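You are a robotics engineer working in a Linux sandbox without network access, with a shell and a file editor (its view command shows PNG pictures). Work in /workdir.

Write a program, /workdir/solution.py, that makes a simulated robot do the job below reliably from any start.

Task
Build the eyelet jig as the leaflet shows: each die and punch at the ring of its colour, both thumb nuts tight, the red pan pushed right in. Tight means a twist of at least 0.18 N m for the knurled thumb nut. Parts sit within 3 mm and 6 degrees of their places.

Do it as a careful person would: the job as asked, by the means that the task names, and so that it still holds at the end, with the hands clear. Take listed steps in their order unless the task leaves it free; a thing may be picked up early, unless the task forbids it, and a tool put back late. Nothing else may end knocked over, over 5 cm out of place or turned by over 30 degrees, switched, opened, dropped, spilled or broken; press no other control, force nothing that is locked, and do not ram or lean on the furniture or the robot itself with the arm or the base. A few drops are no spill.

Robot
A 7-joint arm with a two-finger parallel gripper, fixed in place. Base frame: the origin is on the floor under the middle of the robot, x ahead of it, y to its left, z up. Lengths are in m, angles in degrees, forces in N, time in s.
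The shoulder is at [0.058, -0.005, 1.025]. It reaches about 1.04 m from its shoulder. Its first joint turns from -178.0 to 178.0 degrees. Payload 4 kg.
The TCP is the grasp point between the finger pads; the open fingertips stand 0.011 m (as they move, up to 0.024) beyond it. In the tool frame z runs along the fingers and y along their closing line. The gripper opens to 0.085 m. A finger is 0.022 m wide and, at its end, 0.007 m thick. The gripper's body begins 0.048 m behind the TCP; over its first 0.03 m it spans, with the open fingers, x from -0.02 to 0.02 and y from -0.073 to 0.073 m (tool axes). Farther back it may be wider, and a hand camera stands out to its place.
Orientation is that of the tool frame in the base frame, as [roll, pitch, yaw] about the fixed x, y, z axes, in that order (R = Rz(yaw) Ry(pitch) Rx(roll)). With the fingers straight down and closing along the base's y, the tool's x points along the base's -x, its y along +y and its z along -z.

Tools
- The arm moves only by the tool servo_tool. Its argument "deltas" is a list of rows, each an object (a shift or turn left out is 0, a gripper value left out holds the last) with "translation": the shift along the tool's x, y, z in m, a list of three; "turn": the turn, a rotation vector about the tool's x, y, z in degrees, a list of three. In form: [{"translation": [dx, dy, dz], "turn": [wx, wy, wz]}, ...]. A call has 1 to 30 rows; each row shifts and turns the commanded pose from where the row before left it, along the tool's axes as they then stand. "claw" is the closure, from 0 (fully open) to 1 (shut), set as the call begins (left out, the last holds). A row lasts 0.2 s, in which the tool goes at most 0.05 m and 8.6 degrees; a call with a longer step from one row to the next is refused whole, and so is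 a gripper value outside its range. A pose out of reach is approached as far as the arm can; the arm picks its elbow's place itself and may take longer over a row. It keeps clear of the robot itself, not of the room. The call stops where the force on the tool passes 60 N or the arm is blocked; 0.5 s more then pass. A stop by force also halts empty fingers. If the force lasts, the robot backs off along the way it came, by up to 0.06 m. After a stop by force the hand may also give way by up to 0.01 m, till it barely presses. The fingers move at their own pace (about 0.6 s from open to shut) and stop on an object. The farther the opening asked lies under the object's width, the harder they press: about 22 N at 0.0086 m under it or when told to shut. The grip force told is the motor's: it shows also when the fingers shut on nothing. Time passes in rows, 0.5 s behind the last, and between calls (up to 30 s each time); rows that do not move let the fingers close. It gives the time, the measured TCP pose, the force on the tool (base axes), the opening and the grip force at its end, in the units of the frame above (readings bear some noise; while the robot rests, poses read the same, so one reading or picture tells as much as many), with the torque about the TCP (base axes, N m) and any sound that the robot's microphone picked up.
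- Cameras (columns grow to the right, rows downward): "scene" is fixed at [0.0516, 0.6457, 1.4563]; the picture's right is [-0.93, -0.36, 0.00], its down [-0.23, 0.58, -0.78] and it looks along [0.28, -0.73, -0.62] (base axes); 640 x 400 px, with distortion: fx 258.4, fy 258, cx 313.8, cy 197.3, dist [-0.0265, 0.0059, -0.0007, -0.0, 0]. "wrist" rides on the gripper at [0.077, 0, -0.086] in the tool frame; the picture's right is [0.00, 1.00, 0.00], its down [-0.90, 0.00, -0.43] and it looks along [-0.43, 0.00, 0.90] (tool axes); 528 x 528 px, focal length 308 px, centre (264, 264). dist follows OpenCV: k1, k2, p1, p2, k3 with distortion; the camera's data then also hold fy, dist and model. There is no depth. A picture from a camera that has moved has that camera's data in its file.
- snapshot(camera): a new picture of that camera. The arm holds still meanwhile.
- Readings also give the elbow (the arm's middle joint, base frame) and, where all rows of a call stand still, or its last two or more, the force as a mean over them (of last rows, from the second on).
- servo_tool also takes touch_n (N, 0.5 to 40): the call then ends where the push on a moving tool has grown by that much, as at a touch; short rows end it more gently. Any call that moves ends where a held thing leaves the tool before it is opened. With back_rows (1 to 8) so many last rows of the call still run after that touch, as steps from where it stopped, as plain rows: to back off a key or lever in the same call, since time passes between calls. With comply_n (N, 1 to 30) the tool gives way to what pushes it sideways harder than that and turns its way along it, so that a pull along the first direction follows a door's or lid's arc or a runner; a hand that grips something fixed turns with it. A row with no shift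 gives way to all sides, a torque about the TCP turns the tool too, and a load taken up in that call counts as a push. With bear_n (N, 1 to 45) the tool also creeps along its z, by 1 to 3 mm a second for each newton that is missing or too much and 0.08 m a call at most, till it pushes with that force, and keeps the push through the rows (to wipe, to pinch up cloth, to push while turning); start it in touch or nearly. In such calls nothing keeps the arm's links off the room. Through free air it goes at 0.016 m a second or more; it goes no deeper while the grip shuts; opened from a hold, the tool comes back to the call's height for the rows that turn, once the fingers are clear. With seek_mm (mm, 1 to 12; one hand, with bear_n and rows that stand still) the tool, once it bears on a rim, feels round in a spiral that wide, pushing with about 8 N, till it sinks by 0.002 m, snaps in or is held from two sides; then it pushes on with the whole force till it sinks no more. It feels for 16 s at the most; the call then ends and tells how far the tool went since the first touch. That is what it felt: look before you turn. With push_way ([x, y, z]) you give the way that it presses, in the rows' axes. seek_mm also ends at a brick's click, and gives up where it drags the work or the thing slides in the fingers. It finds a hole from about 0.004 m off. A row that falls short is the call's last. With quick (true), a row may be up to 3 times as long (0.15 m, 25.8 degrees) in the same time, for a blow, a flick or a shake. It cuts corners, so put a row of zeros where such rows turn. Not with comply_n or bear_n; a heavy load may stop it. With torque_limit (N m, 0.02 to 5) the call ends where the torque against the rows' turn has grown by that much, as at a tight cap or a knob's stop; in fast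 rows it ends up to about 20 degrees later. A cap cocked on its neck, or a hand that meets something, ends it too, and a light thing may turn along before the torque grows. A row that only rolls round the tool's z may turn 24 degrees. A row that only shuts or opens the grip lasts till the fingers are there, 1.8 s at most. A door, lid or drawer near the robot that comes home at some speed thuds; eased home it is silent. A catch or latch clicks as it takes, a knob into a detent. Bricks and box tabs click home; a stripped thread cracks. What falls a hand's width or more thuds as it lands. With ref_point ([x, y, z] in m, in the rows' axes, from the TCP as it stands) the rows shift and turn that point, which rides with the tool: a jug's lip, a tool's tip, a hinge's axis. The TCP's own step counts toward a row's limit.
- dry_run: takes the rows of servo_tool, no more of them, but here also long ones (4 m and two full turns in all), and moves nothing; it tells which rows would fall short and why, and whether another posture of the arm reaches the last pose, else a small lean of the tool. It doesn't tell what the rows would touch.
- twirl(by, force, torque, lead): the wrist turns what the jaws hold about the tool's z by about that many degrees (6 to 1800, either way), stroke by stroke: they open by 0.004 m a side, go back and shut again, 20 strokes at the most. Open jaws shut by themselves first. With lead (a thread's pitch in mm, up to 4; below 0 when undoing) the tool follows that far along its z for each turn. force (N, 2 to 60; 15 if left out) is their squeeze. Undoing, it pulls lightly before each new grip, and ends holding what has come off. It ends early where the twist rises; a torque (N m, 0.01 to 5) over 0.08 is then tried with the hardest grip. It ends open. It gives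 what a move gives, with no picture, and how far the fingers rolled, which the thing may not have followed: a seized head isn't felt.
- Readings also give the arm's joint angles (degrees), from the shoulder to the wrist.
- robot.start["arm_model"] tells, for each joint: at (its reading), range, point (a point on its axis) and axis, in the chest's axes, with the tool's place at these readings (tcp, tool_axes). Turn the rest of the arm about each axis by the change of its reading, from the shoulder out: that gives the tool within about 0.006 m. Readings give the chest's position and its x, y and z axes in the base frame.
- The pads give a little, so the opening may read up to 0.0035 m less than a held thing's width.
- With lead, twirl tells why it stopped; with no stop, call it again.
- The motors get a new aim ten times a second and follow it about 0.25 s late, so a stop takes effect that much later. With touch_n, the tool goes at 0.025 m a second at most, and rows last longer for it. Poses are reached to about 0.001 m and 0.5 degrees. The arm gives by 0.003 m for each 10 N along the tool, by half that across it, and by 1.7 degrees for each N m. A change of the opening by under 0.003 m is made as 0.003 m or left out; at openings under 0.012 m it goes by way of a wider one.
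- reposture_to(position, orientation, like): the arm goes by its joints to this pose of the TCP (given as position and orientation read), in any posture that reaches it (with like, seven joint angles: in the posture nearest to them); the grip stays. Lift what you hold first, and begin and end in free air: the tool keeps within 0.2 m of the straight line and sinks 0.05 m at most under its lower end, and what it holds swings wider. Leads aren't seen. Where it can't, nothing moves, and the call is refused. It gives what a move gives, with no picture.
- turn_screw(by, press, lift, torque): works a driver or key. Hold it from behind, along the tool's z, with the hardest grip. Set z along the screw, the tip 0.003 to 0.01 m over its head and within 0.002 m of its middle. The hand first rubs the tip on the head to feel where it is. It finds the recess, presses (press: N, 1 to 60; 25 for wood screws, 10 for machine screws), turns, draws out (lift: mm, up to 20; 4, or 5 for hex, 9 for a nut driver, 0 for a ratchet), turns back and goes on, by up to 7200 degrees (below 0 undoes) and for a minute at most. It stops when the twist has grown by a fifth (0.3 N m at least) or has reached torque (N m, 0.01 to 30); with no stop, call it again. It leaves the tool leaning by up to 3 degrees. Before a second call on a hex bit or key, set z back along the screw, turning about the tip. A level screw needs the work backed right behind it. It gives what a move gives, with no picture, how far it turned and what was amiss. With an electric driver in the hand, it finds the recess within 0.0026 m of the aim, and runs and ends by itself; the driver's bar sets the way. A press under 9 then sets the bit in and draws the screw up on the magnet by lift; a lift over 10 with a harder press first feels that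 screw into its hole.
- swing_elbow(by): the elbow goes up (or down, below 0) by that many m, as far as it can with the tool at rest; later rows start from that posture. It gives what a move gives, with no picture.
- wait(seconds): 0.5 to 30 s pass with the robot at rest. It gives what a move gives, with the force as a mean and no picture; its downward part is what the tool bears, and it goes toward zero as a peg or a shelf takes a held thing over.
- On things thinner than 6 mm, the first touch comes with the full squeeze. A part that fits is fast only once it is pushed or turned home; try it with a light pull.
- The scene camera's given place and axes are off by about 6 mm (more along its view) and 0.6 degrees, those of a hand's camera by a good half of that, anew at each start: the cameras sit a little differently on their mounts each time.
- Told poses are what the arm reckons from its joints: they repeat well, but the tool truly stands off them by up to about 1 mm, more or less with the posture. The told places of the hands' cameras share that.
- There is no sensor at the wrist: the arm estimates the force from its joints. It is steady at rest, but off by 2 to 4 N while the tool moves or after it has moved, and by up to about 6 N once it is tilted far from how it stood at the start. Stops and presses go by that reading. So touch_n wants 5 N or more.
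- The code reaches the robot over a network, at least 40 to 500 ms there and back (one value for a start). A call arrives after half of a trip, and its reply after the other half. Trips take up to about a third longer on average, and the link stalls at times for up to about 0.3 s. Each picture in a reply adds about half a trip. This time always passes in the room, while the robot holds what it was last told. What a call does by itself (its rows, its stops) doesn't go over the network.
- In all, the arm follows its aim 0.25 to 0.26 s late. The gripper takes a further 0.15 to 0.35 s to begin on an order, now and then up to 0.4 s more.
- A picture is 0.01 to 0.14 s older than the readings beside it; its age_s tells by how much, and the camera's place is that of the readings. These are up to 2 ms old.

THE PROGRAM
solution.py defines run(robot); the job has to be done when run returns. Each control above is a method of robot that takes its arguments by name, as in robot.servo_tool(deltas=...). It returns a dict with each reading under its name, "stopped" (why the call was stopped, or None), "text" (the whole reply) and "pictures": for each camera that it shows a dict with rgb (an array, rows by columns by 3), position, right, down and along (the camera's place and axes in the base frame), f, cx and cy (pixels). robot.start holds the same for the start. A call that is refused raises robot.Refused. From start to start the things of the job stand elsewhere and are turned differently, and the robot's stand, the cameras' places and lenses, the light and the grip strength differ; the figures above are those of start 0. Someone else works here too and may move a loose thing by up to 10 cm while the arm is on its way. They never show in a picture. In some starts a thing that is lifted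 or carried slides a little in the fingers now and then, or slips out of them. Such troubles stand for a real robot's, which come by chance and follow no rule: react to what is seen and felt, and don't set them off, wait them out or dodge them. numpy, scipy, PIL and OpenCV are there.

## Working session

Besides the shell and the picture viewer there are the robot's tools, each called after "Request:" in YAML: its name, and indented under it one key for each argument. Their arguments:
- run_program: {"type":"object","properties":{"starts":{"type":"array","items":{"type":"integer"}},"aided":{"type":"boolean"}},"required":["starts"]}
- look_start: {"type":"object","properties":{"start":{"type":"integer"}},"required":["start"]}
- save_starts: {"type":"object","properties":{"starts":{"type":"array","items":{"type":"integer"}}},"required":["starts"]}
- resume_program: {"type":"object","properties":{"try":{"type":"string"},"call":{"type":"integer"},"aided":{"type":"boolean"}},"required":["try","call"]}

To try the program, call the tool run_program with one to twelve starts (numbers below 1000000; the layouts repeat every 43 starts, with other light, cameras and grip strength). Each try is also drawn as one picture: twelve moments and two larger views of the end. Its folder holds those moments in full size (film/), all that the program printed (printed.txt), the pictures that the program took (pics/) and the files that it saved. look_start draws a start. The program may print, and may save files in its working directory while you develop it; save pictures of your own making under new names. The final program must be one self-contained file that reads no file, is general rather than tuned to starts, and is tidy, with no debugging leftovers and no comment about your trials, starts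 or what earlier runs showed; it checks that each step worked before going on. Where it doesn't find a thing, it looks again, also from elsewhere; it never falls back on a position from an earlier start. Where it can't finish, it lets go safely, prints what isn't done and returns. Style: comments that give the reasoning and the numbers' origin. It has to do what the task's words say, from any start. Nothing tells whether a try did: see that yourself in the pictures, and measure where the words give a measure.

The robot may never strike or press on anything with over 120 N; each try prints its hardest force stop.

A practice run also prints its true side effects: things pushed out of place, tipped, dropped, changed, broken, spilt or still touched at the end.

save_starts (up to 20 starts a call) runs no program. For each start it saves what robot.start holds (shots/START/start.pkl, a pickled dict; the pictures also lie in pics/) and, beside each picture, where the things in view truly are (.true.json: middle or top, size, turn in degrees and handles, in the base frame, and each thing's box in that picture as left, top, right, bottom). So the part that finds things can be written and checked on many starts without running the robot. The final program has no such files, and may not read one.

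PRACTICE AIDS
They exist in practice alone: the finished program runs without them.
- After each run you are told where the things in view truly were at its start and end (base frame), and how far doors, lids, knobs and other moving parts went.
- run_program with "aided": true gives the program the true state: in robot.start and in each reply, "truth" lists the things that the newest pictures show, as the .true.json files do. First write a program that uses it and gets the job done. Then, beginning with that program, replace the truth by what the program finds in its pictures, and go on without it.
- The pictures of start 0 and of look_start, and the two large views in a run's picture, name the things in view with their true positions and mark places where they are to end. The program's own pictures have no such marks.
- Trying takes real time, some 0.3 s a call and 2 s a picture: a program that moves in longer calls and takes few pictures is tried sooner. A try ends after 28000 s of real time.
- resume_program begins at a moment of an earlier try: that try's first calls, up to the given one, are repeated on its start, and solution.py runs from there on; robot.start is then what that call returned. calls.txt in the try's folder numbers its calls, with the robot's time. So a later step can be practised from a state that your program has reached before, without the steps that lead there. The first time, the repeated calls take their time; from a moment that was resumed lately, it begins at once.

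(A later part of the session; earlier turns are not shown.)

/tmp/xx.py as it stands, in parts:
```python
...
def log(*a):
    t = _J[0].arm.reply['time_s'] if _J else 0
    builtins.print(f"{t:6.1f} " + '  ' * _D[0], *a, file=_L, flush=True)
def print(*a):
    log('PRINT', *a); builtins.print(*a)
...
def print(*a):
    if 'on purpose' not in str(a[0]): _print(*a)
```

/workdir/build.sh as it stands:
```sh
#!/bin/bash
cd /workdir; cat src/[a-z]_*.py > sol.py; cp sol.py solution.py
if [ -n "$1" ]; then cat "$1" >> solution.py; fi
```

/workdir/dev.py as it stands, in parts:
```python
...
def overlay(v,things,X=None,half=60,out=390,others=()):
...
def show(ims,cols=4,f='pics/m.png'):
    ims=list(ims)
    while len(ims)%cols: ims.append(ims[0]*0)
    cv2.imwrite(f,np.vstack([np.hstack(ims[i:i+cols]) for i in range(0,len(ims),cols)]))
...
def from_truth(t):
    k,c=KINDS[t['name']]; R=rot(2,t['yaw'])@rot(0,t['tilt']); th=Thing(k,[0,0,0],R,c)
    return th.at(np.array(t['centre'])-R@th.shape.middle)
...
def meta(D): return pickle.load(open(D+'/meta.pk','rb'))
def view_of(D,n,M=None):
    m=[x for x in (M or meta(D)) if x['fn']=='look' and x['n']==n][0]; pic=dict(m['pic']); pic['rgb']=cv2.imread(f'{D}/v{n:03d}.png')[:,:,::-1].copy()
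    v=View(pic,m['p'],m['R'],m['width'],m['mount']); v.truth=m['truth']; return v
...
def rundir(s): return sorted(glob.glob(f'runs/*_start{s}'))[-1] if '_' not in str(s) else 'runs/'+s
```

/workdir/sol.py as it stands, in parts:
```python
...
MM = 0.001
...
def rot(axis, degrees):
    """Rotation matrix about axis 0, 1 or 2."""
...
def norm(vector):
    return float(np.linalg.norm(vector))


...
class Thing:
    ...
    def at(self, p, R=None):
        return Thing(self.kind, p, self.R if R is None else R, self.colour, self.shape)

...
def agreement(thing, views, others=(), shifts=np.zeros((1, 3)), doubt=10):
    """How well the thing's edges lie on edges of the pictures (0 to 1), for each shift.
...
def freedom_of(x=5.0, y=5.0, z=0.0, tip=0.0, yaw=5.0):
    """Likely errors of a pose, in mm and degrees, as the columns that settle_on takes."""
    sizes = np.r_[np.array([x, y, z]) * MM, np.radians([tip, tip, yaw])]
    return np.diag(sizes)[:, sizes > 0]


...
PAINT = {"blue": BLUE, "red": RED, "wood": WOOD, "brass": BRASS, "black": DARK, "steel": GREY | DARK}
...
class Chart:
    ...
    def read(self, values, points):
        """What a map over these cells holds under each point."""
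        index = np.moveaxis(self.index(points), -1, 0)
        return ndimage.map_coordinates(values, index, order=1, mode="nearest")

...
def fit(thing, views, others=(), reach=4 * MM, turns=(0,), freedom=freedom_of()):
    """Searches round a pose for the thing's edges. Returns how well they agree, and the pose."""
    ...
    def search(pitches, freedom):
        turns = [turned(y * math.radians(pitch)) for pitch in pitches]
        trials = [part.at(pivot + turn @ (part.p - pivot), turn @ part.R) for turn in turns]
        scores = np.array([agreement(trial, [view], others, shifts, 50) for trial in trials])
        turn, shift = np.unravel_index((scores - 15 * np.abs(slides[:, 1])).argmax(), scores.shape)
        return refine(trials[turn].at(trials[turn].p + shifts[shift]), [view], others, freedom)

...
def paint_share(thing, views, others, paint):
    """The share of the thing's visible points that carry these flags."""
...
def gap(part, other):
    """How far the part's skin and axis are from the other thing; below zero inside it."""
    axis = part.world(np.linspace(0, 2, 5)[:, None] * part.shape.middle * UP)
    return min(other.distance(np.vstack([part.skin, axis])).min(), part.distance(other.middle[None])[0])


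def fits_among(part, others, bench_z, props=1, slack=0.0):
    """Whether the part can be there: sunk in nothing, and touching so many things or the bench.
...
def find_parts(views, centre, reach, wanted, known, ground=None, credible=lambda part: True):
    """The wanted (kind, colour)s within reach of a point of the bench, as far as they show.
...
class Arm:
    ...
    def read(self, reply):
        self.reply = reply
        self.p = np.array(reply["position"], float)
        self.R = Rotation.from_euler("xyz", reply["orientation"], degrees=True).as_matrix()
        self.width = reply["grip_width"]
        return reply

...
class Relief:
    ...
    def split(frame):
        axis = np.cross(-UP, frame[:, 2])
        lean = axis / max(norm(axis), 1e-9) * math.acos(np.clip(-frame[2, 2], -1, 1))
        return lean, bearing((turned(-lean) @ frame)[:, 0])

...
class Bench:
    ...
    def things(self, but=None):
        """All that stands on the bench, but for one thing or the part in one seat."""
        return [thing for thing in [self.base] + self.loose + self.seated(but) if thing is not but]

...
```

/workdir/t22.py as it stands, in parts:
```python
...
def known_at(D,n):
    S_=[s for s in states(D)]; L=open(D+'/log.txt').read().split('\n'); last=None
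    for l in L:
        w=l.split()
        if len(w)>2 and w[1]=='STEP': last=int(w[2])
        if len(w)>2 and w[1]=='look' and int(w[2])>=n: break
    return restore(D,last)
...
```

```bash
cd /workdir; cat lg.sh ll.sh dl.sh; grep -n "no clear way" runs/027_start165/log.txt | head -3; awk '/no clear way/{c++} c<3' runs/027_start165/log.txt | tail -45 | cut -c1-260; tail -5 runs/027_start165/moves.txt
```

```text
#!/bin/bash
# lg.sh start [before] : the lines before each Setback
D=$(ls -d runs/*_start$1 | tail -1)
grep -v "line_up\|let_go\|      take <" $D/log.txt | grep -B${2:-4} "PRINT Setback\|Traceback" | cut -c1-${3:-150} | sed 's/  */ /g'
#!/bin/bash
# ll.sh start t0 t1 [width]: log between robot times
D=$(ls -d runs/*_start$1 | tail -1)
awk -v a=$2 -v b=$3 '$1>=a && $1<=b' $D/log.txt | grep -v "line_up\|let_go\|  take <\|   pick <\|  look [0-9]*$\|STEP\|look_round\|take_stock\|inspect\| drive \|measure.*None\|approached as far" | sed 's/  */ /g; s/ turn\[-*0. -*0. -*0.\]//; s/stopped in row [0-9]*: the force on.*/TOUCH/; s/\[ /[/g; s/ \]/]/g' | cut -c1-${4:-150}
#!/bin/bash
# dl.sh start kind [t0 t1]: compact story of one kind of part
D=$(ls -d runs/*_start$1 | tail -1)
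awk -v a=${3:-0} -v b=${4:-99999} '$1>=a && $1<=b' $D/log.txt | python3 -c "
import sys,re
k='$2'; last=''; n=0
for l in sys.stdin:
    l=re.sub(r' +',' ',l.strip()).replace('[ ','[').replace(' ]',']'); t,_,r=l.partition(' ')
    if r.startswith('look ') : n=r[5:]; continue
    if 'missing' in r: r='stock '+' '.join(x for x in re.findall(r'<[^>]*>',r) if k in x)+' '+re.sub(r\"[()',]\",'',r[r.index('missing'):])
    elif not (k in r or 'PRINT' in r or 'slide' in r or r.startswith('-> w') or 'rel[' in r) or r.startswith(('line_up','take ','pick ','inspect','drive','clear_round')) or ('measure' in r and 'None' in r): continue
    r=re.sub(r' turn\[-?0\. -?0\. -?0\.\]','',r); r=re.sub(r'Goal<[^>]*>','',r); r=re.sub(r'(\d)\.\d\b',r'\1',r) if r.startswith(('stock','fit_in','put_','DROP')) else r
    if r!=last: print(t,'v%s'%n,r[:170])
    last=r
"
504:1766.9  PRINT Setback: there is no clear way
512:1772.5  PRINT Setback: there is no clear way
520:1776.9  PRINT Setback: there is no clear way
1540.2      look 137
1540.2      fit_held nut 0.47 d[-0.1 -0.4 -0.7] turn[0. 0. 0.]
1540.2      fit base 0.63 d[-0.1  0.2 -0. ] turn[0.  0.  0.1]
1544.9    drive [steel nut 66]
1546.8        ! [380.5 429.7 855.2] F [-0.9, 1.4, 2.5] ['stopped in row 6: the force on the tool changed by as much as was asked; the commanded pos']
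1546.8      -> True rel[ 0.2 -0.1  7.5]
1546.8    inspect [steel nut 66] 0.0073
1546.8      let_go
1550.4      look 138
1550.4      fit base 0.64 d[-0.2 -0.5  0. ] turn[-0.  -0.  -0.1]
1550.4  STEP 746
1550.4  fasten [steel nut 66]
1555.9    look 139
1555.9    fit base 0.64 d[ 0.3  0.5 -0. ] turn[-0.  0.  0.]
1555.9    take <nut [379.9 429.6 829.5] y0 t0> G(h-90 t0 held[ 0.   0.  26.1])
1565.7      -> w25.6 f19.8 held[ 0.3  0.  27. ]
1565.7    screw_down [steel nut 66]
1624.7        ! [380.4 429.6 854.1] F [-0.4, 0.4, 1.9] ['fingers rolled: 770.0', 'strokes: 5']
1699.8        ! [380.1 428.9 850.7] F [-0.2, 1.2, 1.5] ['fingers rolled: 900.0', 'strokes: 6']
1756.0        ! [380.9 429.1 849.6] F [-0.6, 1.2, 2.6] ['fingers rolled: 521.0', 'strokes: 5', 'stopped: the twist at the wrist rose to the torque asked for']
1764.1        ! [380.8 429.5 849.6] F [-0.1, 1.2, 0.6] ['fingers rolled: 45.0', 'strokes: 1']
1764.1      -> True 0.0
1764.1    inspect [steel nut 66] 0.0
1764.1      let_go
1766.9      look 140
1766.9      fit base 0.65 d[-0.3 -0.6  0. ] turn[0.  0.  0.3]
1766.9  STEP 772
1766.9  fit_in <brass punch [212.1 687.8 740.2] y0 t0> G(h90 t0 held[ 0.   0.  71.4]) Goal<brass punch [320.4 489.6 786.2] y-45 t0> [brass punch -19]
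1766.9    pick <brass punch [212.1 687.8 740.2] y0 t0> G(h90 t0 held[ 0.   0.  71.4])
1766.9  PRINT Setback: there is no clear way
1766.9  recover
1771.0    look_round .
1772.5      take_stock . . 0.08
1772.5        -> <base [333.8 476.1 740.2] y-45 t0> <block [190.3 611.8 740.2] y48 t0> <black punch [279.3 593.2 740.2] y0 t0> <brass punch [212.1 687.8 740.2] y0 t0> <pan [330.1 472.4 745.2] y-45 t0> <brass die [320.4 489.6 765.2] y-45 t0> <black die [347.2 4
1772.5  STEP 774
1772.5  fit_in <brass punch [212.1 687.8 740.2] y0 t0> G(h90 t0 held[ 0.   0.  71.4]) Goal<brass punch [320.4 489.6 786.2] y-45 t0> [brass punch -19]
1772.5    pick <brass punch [212.1 687.8 740.2] y0 t0> G(h90 t0 held[ 0.   0.  71.4])
1772.5  PRINT Setback: there is no clear way
1772.5  recover
1772.5    look_round .
1776.9      take_stock . . 0.08
1776.9        -> <base [333.8 476.1 740.2] y-45 t0> <block [190.3 611.8 740.2] y48 t0> <black punch [279.3 593.2 740.2] y0 t0> <brass punch [212.1 687.8 740.2] y0 t0> <pan [330.1 472.4 745.2] y-45 t0> <brass die [320.4 489.6 765.2] y-45 t0> <black die [347.2 4
1776.9  STEP 775
1776.9  fit_in <brass punch [212.1 687.8 740.2] y0 t0> G(h90 t0 held[ 0.   0.  71.4]) Goal<brass punch [320.4 489.6 786.2] y-45 t0> [brass punch -19]
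1776.9    pick <brass punch [212.1 687.8 740.2] y0 t0> G(h90 t0 held[ 0.   0.  71.4])
1820.4 #785 grip [381.1 429.5 929.5] F [-0.7, 1.4, 0.4] T [-0.17, -0.48, -0.03] w 0.0848 q [73.9, 39.3, 37.4, 78.5, -24.0, 70.2, -159.8] 
1824.7 #786 grip [381.1 429.5 929.5] F [-0.7, 1.4, 0.4] T [-0.2, -0.5, -0.03] w 0.0848 q [73.9, 39.3, 37.4, 78.5, -24.0, 70.2, -159.8] 
1829.2 #787 grip [381.1 429.5 929.5] F [-0.7, 1.5, 0.4] T [-0.19, -0.51, -0.04] w 0.0848 q [73.9, 39.3, 37.4, 78.5, -24.0, 70.2, -159.8] 
1833.8 #788 grip [381.  429.5 929.4] F [-0.7, 1.5, 0.4] T [-0.19, -0.5, -0.03] w 0.0848 q [73.9, 39.3, 37.4, 78.5, -24.0, 70.2, -159.8] 
1838.7 #789 follow [ 381.5  429.4 1009.5] F [-0.5, 2.0, 0.6] T [-0.26, -0.56, -0.01] w 0.0848 q [73.5, 35.6, 38.7, 69.3, -21.5, 82.0, -162.5] 
```

View /workdir/runs/027_start165/film.png

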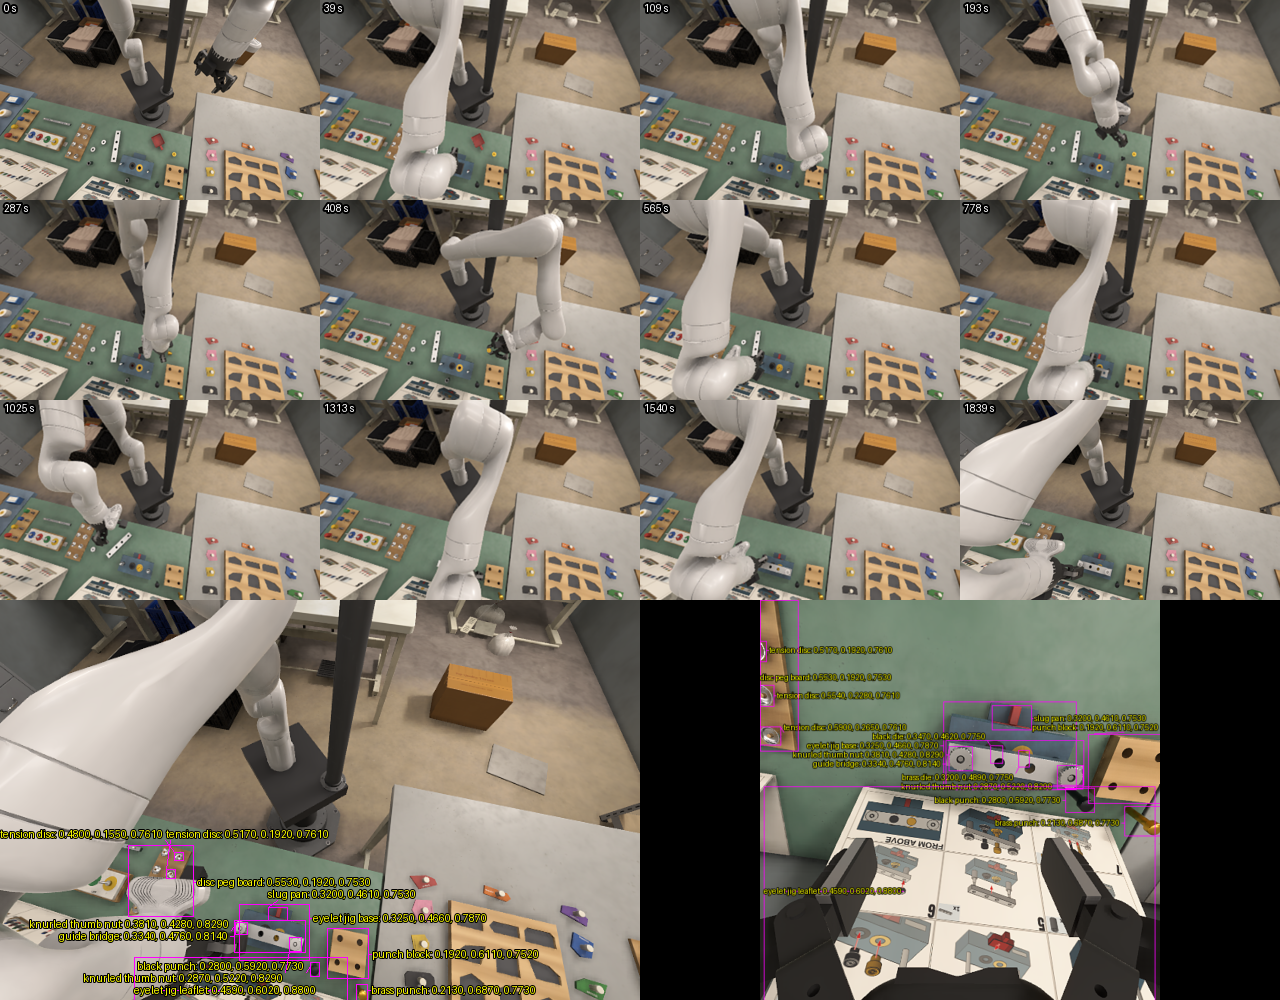

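```bash
cd /workdir; ./dl.sh 174 bridge | head -20; ./dl.sh 169 nut | tail -12;  ./dl.sh 170 "brass die" | head -40; cat vw.py
```

```text
64.5 v0 stock <bridge [519 -73 739] y86 t0> missing []
110.3 v16 -> w12.0 f24.5 held[48.5 0. 26.]
126.6 v18 -> True rel[0.2 -0.1 1.8]
147.2 v20 -> w22.1 f24.3 held[-0. 0. 36.3]
175.4 v25 stock <bridge [519 -73 739] y86 t0> missing []
198.8 v26 -> w21.3 f24.9 held[0.2 0. 36.8]
212.5 v28 -> True rel[-0. 0. -0.4]
239.7 v30 -> w21.6 f24.8 held[2.5 -0. 12.]
284.0 v38 stock <bridge [519 -73 739] y86 t0> missing []
300.7 v39 -> w21.6 f24.4 held[-21.5 -0. 31.]
322.8 v42 -> True rel[-0.1 0.3 -2.]
340.8 v44 -> w17.9 f24.6 held[-0.1 0. 28.4]
359.6 v46 -> True rel[0.1 0.2 -0.7]
378.4 v48 -> w17.9 f25.0 held[0.4 0. 28.8]
396.4 v50 -> True rel[0.1 -0.4 -0.5]
399.9 v51 fit_in <bridge [519 -73 739] y86 t0> G(h86 t0 held[0. 0. 26])  [steel bridge 0]
412.5 v52 fit bridge 0.94 d[-0.5 -0.6 -0.]
422.6 v52 -> w28.1 f25.1 held[-0.5 0. 26.4]
422.6 v53 fit bridge 0.90 d[0.2 0.1 0.]
428.7 v53 DROP <bridge [637 68. 851] y98 t0> rel [1 -5 112.]
1181.3 v113 put_aside <nut [694 156. 781] y-84 t34>
1181.3 v113 PRINT Setback: the nut can't be gripped
1203.2 v117 stock <nut [693 157 781] y-100 t33> <nut [694 182 823.] y-91 t0> missing []
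1203.2 v117 put_aside <nut [693 157 781] y-100 t33>
1203.2 v117 PRINT Setback: the nut can't be gripped
1230.8 v121 stock <nut [688 156 784] y-177 t14> <nut [693 182 823.] y-91 t0> missing []
1230.8 v121 put_aside <nut [688 156 784] y-177 t14>
1230.8 v121 PRINT Setback: the nut can't be gripped
1258.5 v125 stock <nut [693 157 781] y-83 t33> <nut [694 182 823.] y-91 t0> missing []
1258.5 v125 put_aside <nut [693 157 781] y-83 t33>
1258.5 v125 PRINT Setback: the nut can't be gripped
1270.2 v125 PRINT Not done: steel nut, brass punch, black punch
75.0 v0 stock <brass die [660 185 741] y1 t0> missing []
75.0 v0 -> [brass die -19]
122.6 v16 -> w18.0 f36.7 held[0.6 0. 29.2]
159.3 v20 PRINT Setback: the fingers missed the pan
183.6 v24 stock <brass die [660 185 741] y1 t0> missing []
210.3 v25 -> w12.1 f36.9 held[49. -0. 26.9]
228.4 v27 -> True rel[0.4 0.3 1.1]
232.7 v28 fit_in <brass die [660 185 741] y1 t0> G(h0 t0 held[4. 0. 36])  [brass die -19]
241.1 v29 fit brass die 0.82 d[-0.1 0.3 -0.]
251.0 v29 -> w22.0 f37.1 held[3.9 0. 37.1]
251.0 v30 fit brass die 0.62 d[0.5 0.6 0.]
256.7 v30 DROP <brass die [660 76 784] y63 t0> rel [-26 -61 43]
285.7 v34 stock  missing [die brass]
392.2 v54 -> [brass die -19]
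441.5 v55 -> w21.6 f36.5 held[0. 0. 36.4]
459.7 v57 -> True rel[-0.3 0.6 -0.9]
464.0 v58 PRINT Setback: no die is to be seen
487.9 v62 stock  missing [die brass]
598.5 v82 -> [brass die -19]
598.5 v82 PRINT Setback: no die is to be seen
649.9 v86 stock  missing [die brass]
752.7 v106 stock <brass die [666 78. 754.] y164 t93> missing []
752.7 v106 -> [brass die -19]
752.7 v106 put_aside <brass die [666 78. 754.] y164 t93>
789.6 v107 fit brass die 0.37 d[-0.5 0.5 0.] turn[0. -0. 1.5]
789.6 v107 PRINT Setback: the brass die is not where it was
816.1 v111 stock  missing [die brass]
926.9 v131 -> [brass die -19]
926.9 v131 PRINT Setback: no die is to be seen
977.6 v135 stock  missing [die brass]
1083.7 v155 stock <brass die [666 78 753] y164 t94> missing []
1083.7 v155 -> [brass die -19]
1083.7 v155 put_aside <brass die [666 78 753] y164 t94>
1127.1 v156 fit brass die 0.52 d[-0.7 -0. 0.1]
1139.1 v156 -> w21.1 f37.0 held[-0.3 -10.3 19.1]
1139.1 v157 fit brass die 0.48 d[-1. -0.7 0.2]
1141.1 v157 put_down 
1149.8 v158 fit_held brass die 0.47 d[0.6 0.4 0.5]
1154.5 v159 fit_held brass die 0.46 d[0.3 -0.1 0.]
1167.1 v160 fit brass die 0.63 d[0.2 1.7 0.1]
# vw.py start n[:zoom] ... (or start/n[:zoom]) : pictures with the fits made in them
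from dev import *
import sys
ims=[]; args=sys.argv[1:]
if '/' not in args[0]: args=[args[0]+'/'+a for a in args[1:]]
for a in args:
    r,a=a.split('/'); D=rundir(r); M=meta(D)
    n,*z=a.split(':'); n=int(n); v=view_of(D,n,M); F=[x for x in M if x['fn']!='look' and x['n']==n]; th=[T_(x['after']) for x in F]
    X=(th[0].middle if th and th[0].kind!='base' else v.tool_p+v.tool_R[:,2]*.04) if z else None
    ims.append(overlay(v,th,X,int(z[0]) if z else 60,450 if len(args)<7 else 360,[T_(o) for x in F[:1] for o in x['others'] if o[0] not in [t.kind for t in th]]))
show(ims,min(len(ims),3 if len(ims)<7 else 4))
```

```bash
cd /workdir; python vw.py 174/54 174/56 170/31 170/32 170/33 170/34
```

```text
(no output)
```

View /workdir/pics/m.png

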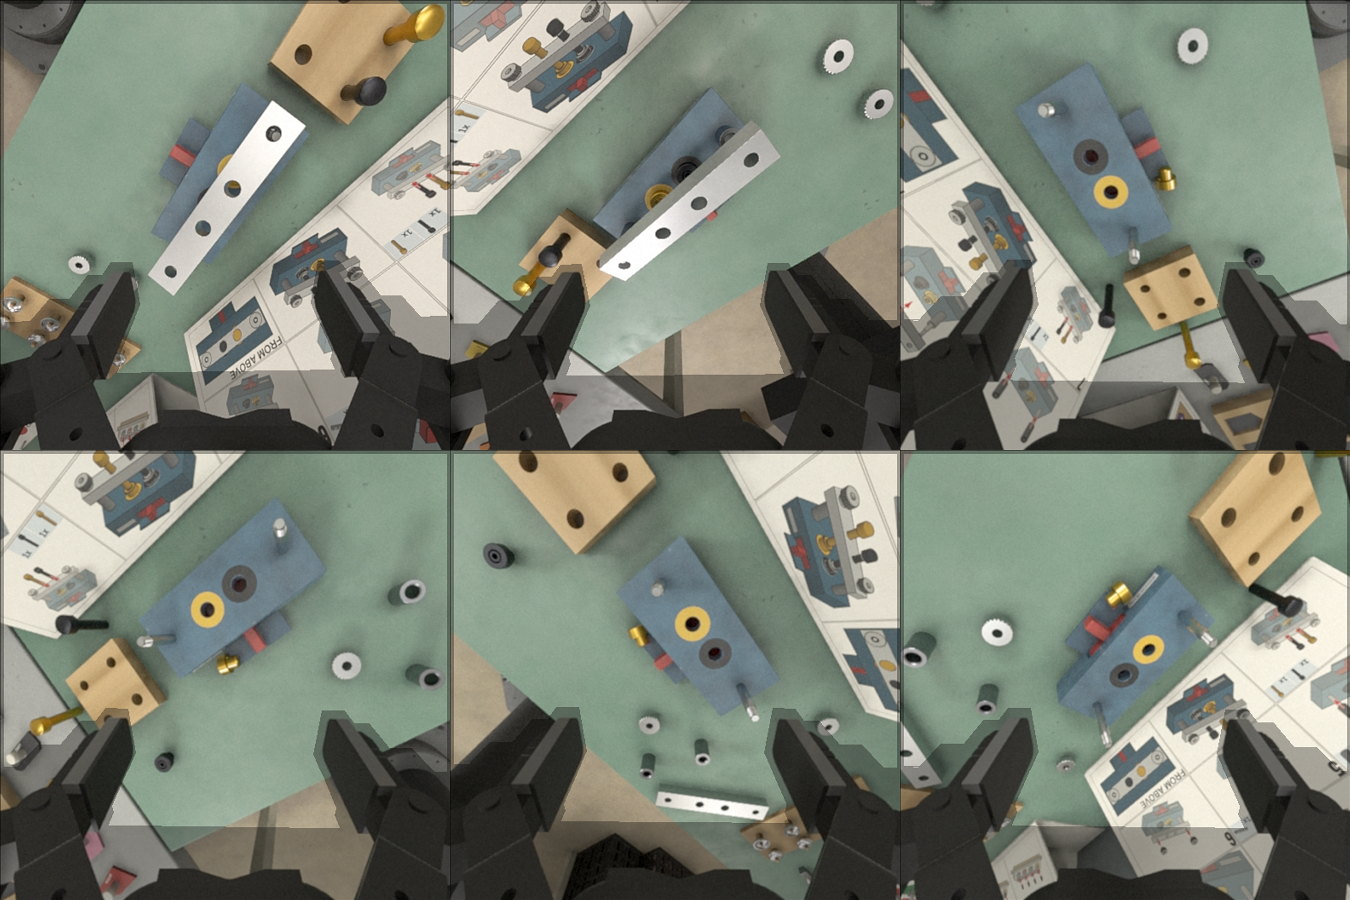

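```bash
cd /workdir; export OMP_NUM_THREADS=1; ./build.sh; cat > t26.py <<'EOF'
# verbose find_parts
from t22 import *
import sol
a=sys.argv[1]
s,n0,n1,kind,col=a.split('/'); D=rundir(s); M=meta(D); V=[view_of(D,n,M) for n in range(int(n0),int(n1)+1)]; j=known_at(D,int(n0))
T={tuple(t['centre']):t for v in V for t in v.truth if KINDS.get(t['name'])==(kind,col)}; print(a,[(t['centre'],t['tilt'],t['yaw']) for t in T.values()])
known=[t for t in j.things() if (t.kind,t.colour)!=(kind,col) or not any(t is p for p in j.loose)]+j.walls[1:]
c=np.mean([v.tool_p+v.tool_R[:,2]*.2 for v in V],0); c[2]=j.base.p[2]
tc=np.array(list(T)[0])
def W(name,show):
    f=getattr(sol,name)
    def g(*a,**k):
        r=f(*a,**k); show(r,*a); return r
    setattr(sol,name,g)
def sf(r,t,views,*a):
    if norm((r[1].middle-tc)[:2])<.03: print('fit',t.middle*1000,round(t.tilt),'->',r[1].middle*1000,round(r[1].tilt),f'{r[0]:.2f} paint {paint_share(r[1],views,known,PAINT[col]):.2f}')
W('fit',sf)
def sp(r,*a): print('proposals',[(round(s,2),p.middle*1000,round(p.tilt),fits_among(p,known,c[2]),round(min(gap(p,k) for k in known)*1000,1)) for s,p in r])
W('propose',sp); W('propose_leaning',sp)
F=sol.find_parts(V,c,.17,[(kind,col)],known,j.ground); print(F)
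EOF
python t26.py 170/31/34/die/brass; python t26.py 174/54/57/bridge/steel
```

```text
170/31/34/die/brass [([0.669, 0.088, 0.752], 99, 176.0)]
proposals []
proposals []
proposals []
proposals []
proposals []
proposals []
fit [668.44  90.05 751.85] 0 -> [669.66  88.6  750.28] 0 0.36 paint 0.71
fit [670.44  90.05 751.85] 180 -> [669.87  93.28 751.92] 180 0.26 paint 0.71
fit [668.44  88.05 751.31] 68 -> [671.26  90.35 750.65] 72 0.27 paint 0.67
fit [670.44 100.05 751.31] 68 -> [671.26  95.71 752.52] 72 0.14 paint 0.55
fit [680.44  88.05 751.31] 68 -> [679.42  85.15 754.22] 76 0.41 paint 0.35
fit [670.44  90.05 752.3 ] 90 -> [669.65  89.45 752.17] 89 0.34 paint 0.69
proposals []
fit [667.91  83.98 787.85] 180 -> [670.15  79.64 788.59] 180 0.11 paint 0.34
proposals []
proposals []
proposals []
proposals []
fit [672.71  89.98 770.85] 0 -> [674.92  93.3  770.8 ] 0 0.10 paint 0.46
fit [666.71  87.98 770.85] 180 -> [669.88  88.28 767.96] 180 0.26 paint 0.61
fit [668.71  85.98 770.31] 68 -> [671.21  84.84 766.97] 73 0.25 paint 0.49
fit [668.71  89.98 771.3 ] 90 -> [670.56  87.47 770.56] 86 0.31 paint 0.50
proposals []
proposals []
[]
174/54/57/bridge/steel [([0.639, 0.07, 0.835], 19, -84.0)]
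fit [638.64 101.35 753.4 ] 90 -> [640.83  94.09 753.4 ] 82 0.05 paint 0.00
proposals []
fit [640.73  76.72 783.4 ] 0 -> [643.82  77.16 783.4 ] 0 0.29 paint 0.66
fit [634.73  94.72 789.4 ] 90 -> [635.82  87.79 789.4 ] 82 0.27 paint 0.77
proposals []
proposals []
proposals []
fit [637.58  91.95 772.4 ] 90 -> [638.6   84.57 772.4 ] 82 0.30 paint 0.74
fit [637.58  75.95 772.4 ] 90 -> [640.51  68.16 772.4 ] 82 0.39 paint 0.74
proposals []
proposals []
proposals []
proposals []
proposals []
proposals []
[]
```

```bash
cd /workdir; export OMP_NUM_THREADS=1; cat > t27.py <<'EOF'
from t22 import *
s='170'; D=rundir(s); M=meta(D); V=[view_of(D,n,M) for n in range(31,35)]; j=known_at(D,31)
known=[t for t in j.things() if str(t)!='brass die']+j.walls[1:]
t=[from_truth(t) for t in V[0].truth if t['name']=='brass die'][0]
best=[]
for yaw in range(0,360,10):
    R=rot(2,yaw)@rot(0,99); x=t.at(t.middle-R@t.shape.middle,R)
    sc,f=fit(x,V,known,2*MM,[0],freedom_of(z=3,tip=8)); best.append((sc,yaw,f))
best.sort(key=lambda b:-b[0]); print([(round(b[0],2),b[1]) for b in best[:6]]); f=best[0][2]; print(f.middle*1000,f.tilt,[agreement(f,[v],known) for v in V])
show([overlay(v,[f],f.middle,25,330,known) for v in V]+[overlay(v,[],f.middle,25,330) for v in V])
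EOF
python t27.py
```

```text
[(np.float64(0.44), 170), (np.float64(0.44), 150), (np.float64(0.44), 160), (np.float64(0.39), 180), (np.float64(0.37), 270), (np.float64(0.31), 280)]
[668.91  87.46 752.86] 98.0531280763911 [array([0.41]), array([0.46]), array([0.4]), array([0.36])]
```

View /workdir/pics/m.png

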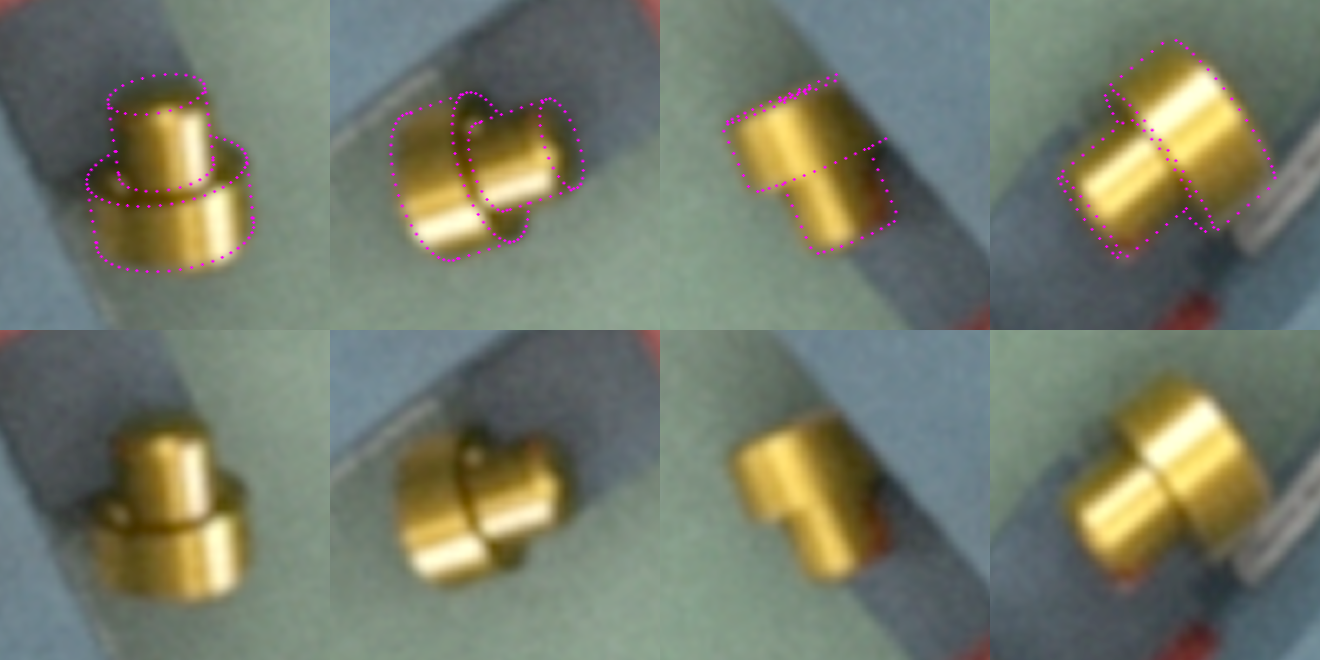

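```bash
cd /workdir; python - <<'EOF'
import glob,re
import numpy as np
n=0
for D in sorted(glob.glob('runs/02[1-7]_start*')):
    try: L=open(D+'/log.txt').read().split('\n')
    except: continue
    n+=1; t0=None; base=None; kind=None; p0=None
    for i,l in enumerate(L):
        w=l.split()
        if len(w)<3: continue
        m=re.search(r'<base \[\s*([\d.-]+)\s+([\d.-]+)',l)
        if m: base=np.array([float(m[1]),float(m[2])])
        if w[1]=='pick':
            m=re.search(r'<([a-z ]+) \[\s*([\d.-]+)\s+([\d.-]+)',l); kind=m[1]; p0=np.array([float(m[2]),float(m[3])])
        if w[1]=='->' and w[2].startswith('w'): t0=float(w[0])
        if w[1]=='!' and 'left the tool' in l:
            m=re.search(r'\[\s*([\d.-]+)\s+([\d.-]+)\s+([\d.-]+)',l); p=np.array([float(m[1]),float(m[2])])
            print(D[5:],kind,f'dt {float(w[0])-t0:.1f} from start {np.linalg.norm(p-p0):.0f} from base {np.linalg.norm(p-base):.0f} z {m[3]}')
print(n)
EOF
```

```text
021_start47 brass die dt 3.5 from start 56 from base 172 z 794.1
022_start49 spacer dt 3.9 from start 54 from base 111 z 835.1
022_start60 pan dt 5.5 from start 77 from base 122 z 815.
022_start60 nut dt 4.3 from start 94 from base 155 z 779.6
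022_start61 spacer dt 3.8 from start 64 from base 36 z 831.8
022_start83 pan dt 5.4 from start 158 from base 225 z 775.9
023_start100 nut dt 5.5 from start 154 from base 153 z 793.
023_start106 black die dt 2.1 from start 1 from base 213 z 807.
023_start108 pan dt 4.0 from start 42 from base 140 z 787.9
023_start108 brass die dt 1.6 from start 1 from base 142 z 806.8
023_start122 pan dt 5.9 from start 72 from base 143 z 785.9
023_start124 spacer dt 5.6 from start 84 from base 90 z 884.4
023_start124 nut dt 6.4 from start 178 from base 73 z 827.7
023_start89 bridge dt 3.3 from start 63 from base 144 z 781.1
024_start115 pan dt 6.0 from start 12 from base 175 z 783.8
024_start115 brass die dt 3.3 from start 57 from base 159 z 795.2
024_start115 brass die dt 8.9 from start 11 from base 222 z 789.3
024_start124 black punch dt 3.9 from start 50 from base 49 z 872.5
025_start130 spacer dt 7.1 from start 73 from base 75 z 836.2
025_start138 spacer dt 4.9 from start 60 from base 86 z 879.4
025_start138 spacer dt 3.4 from start 22 from base 147 z 806.4
025_start138 spacer dt 4.0 from start 75 from base 192 z 784.6
026_start160 pan dt 1.6 from start 48 from base 164 z 780.9
026_start160 brass die dt 4.0 from start 70 from base 227 z 794.
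026_start160 black punch dt 1.8 from start 37 from base 57 z 820.6
026_start160 black punch dt 2.4 from start 37 from base 57 z 820.6
026_start161 brass die dt 4.6 from start 84 from base 107 z 797.
026_start163 pan dt 3.9 from start 51 from base 135 z 794.3
026_start163 nut dt 3.7 from start 74 from base 173 z 782.8
026_start163 nut dt 4.6 from start 137 from base 155 z 783.2
026_start163 nut dt 6.0 from start 242 from base 93 z 802.4
026_start163 nut dt 5.6 from start 84 from base 139 z 791.9
026_start166 spacer dt 3.8 from start 34 from base 163 z 804.6
026_start166 nut dt 5.0 from start 96 from base 116 z 856.8
026_start167 black die dt 3.9 from start 31 from base 212 z 819.3
026_start167 black punch dt 18.0 from start 212 from base 132 z 845.3
026_start169 spacer dt 2.7 from start 5 from base 274 z 799.2
027_start169 brass die dt 3.9 from start 78 from base 82 z 817.2
027_start169 spacer dt 5.9 from start 210 from base 134 z 807.9
027_start171 black die dt 2.1 from start 9 from base 210 z 785.6
027_start171 black die dt 12.6 from start 45 from base 243 z 799.3
68
```

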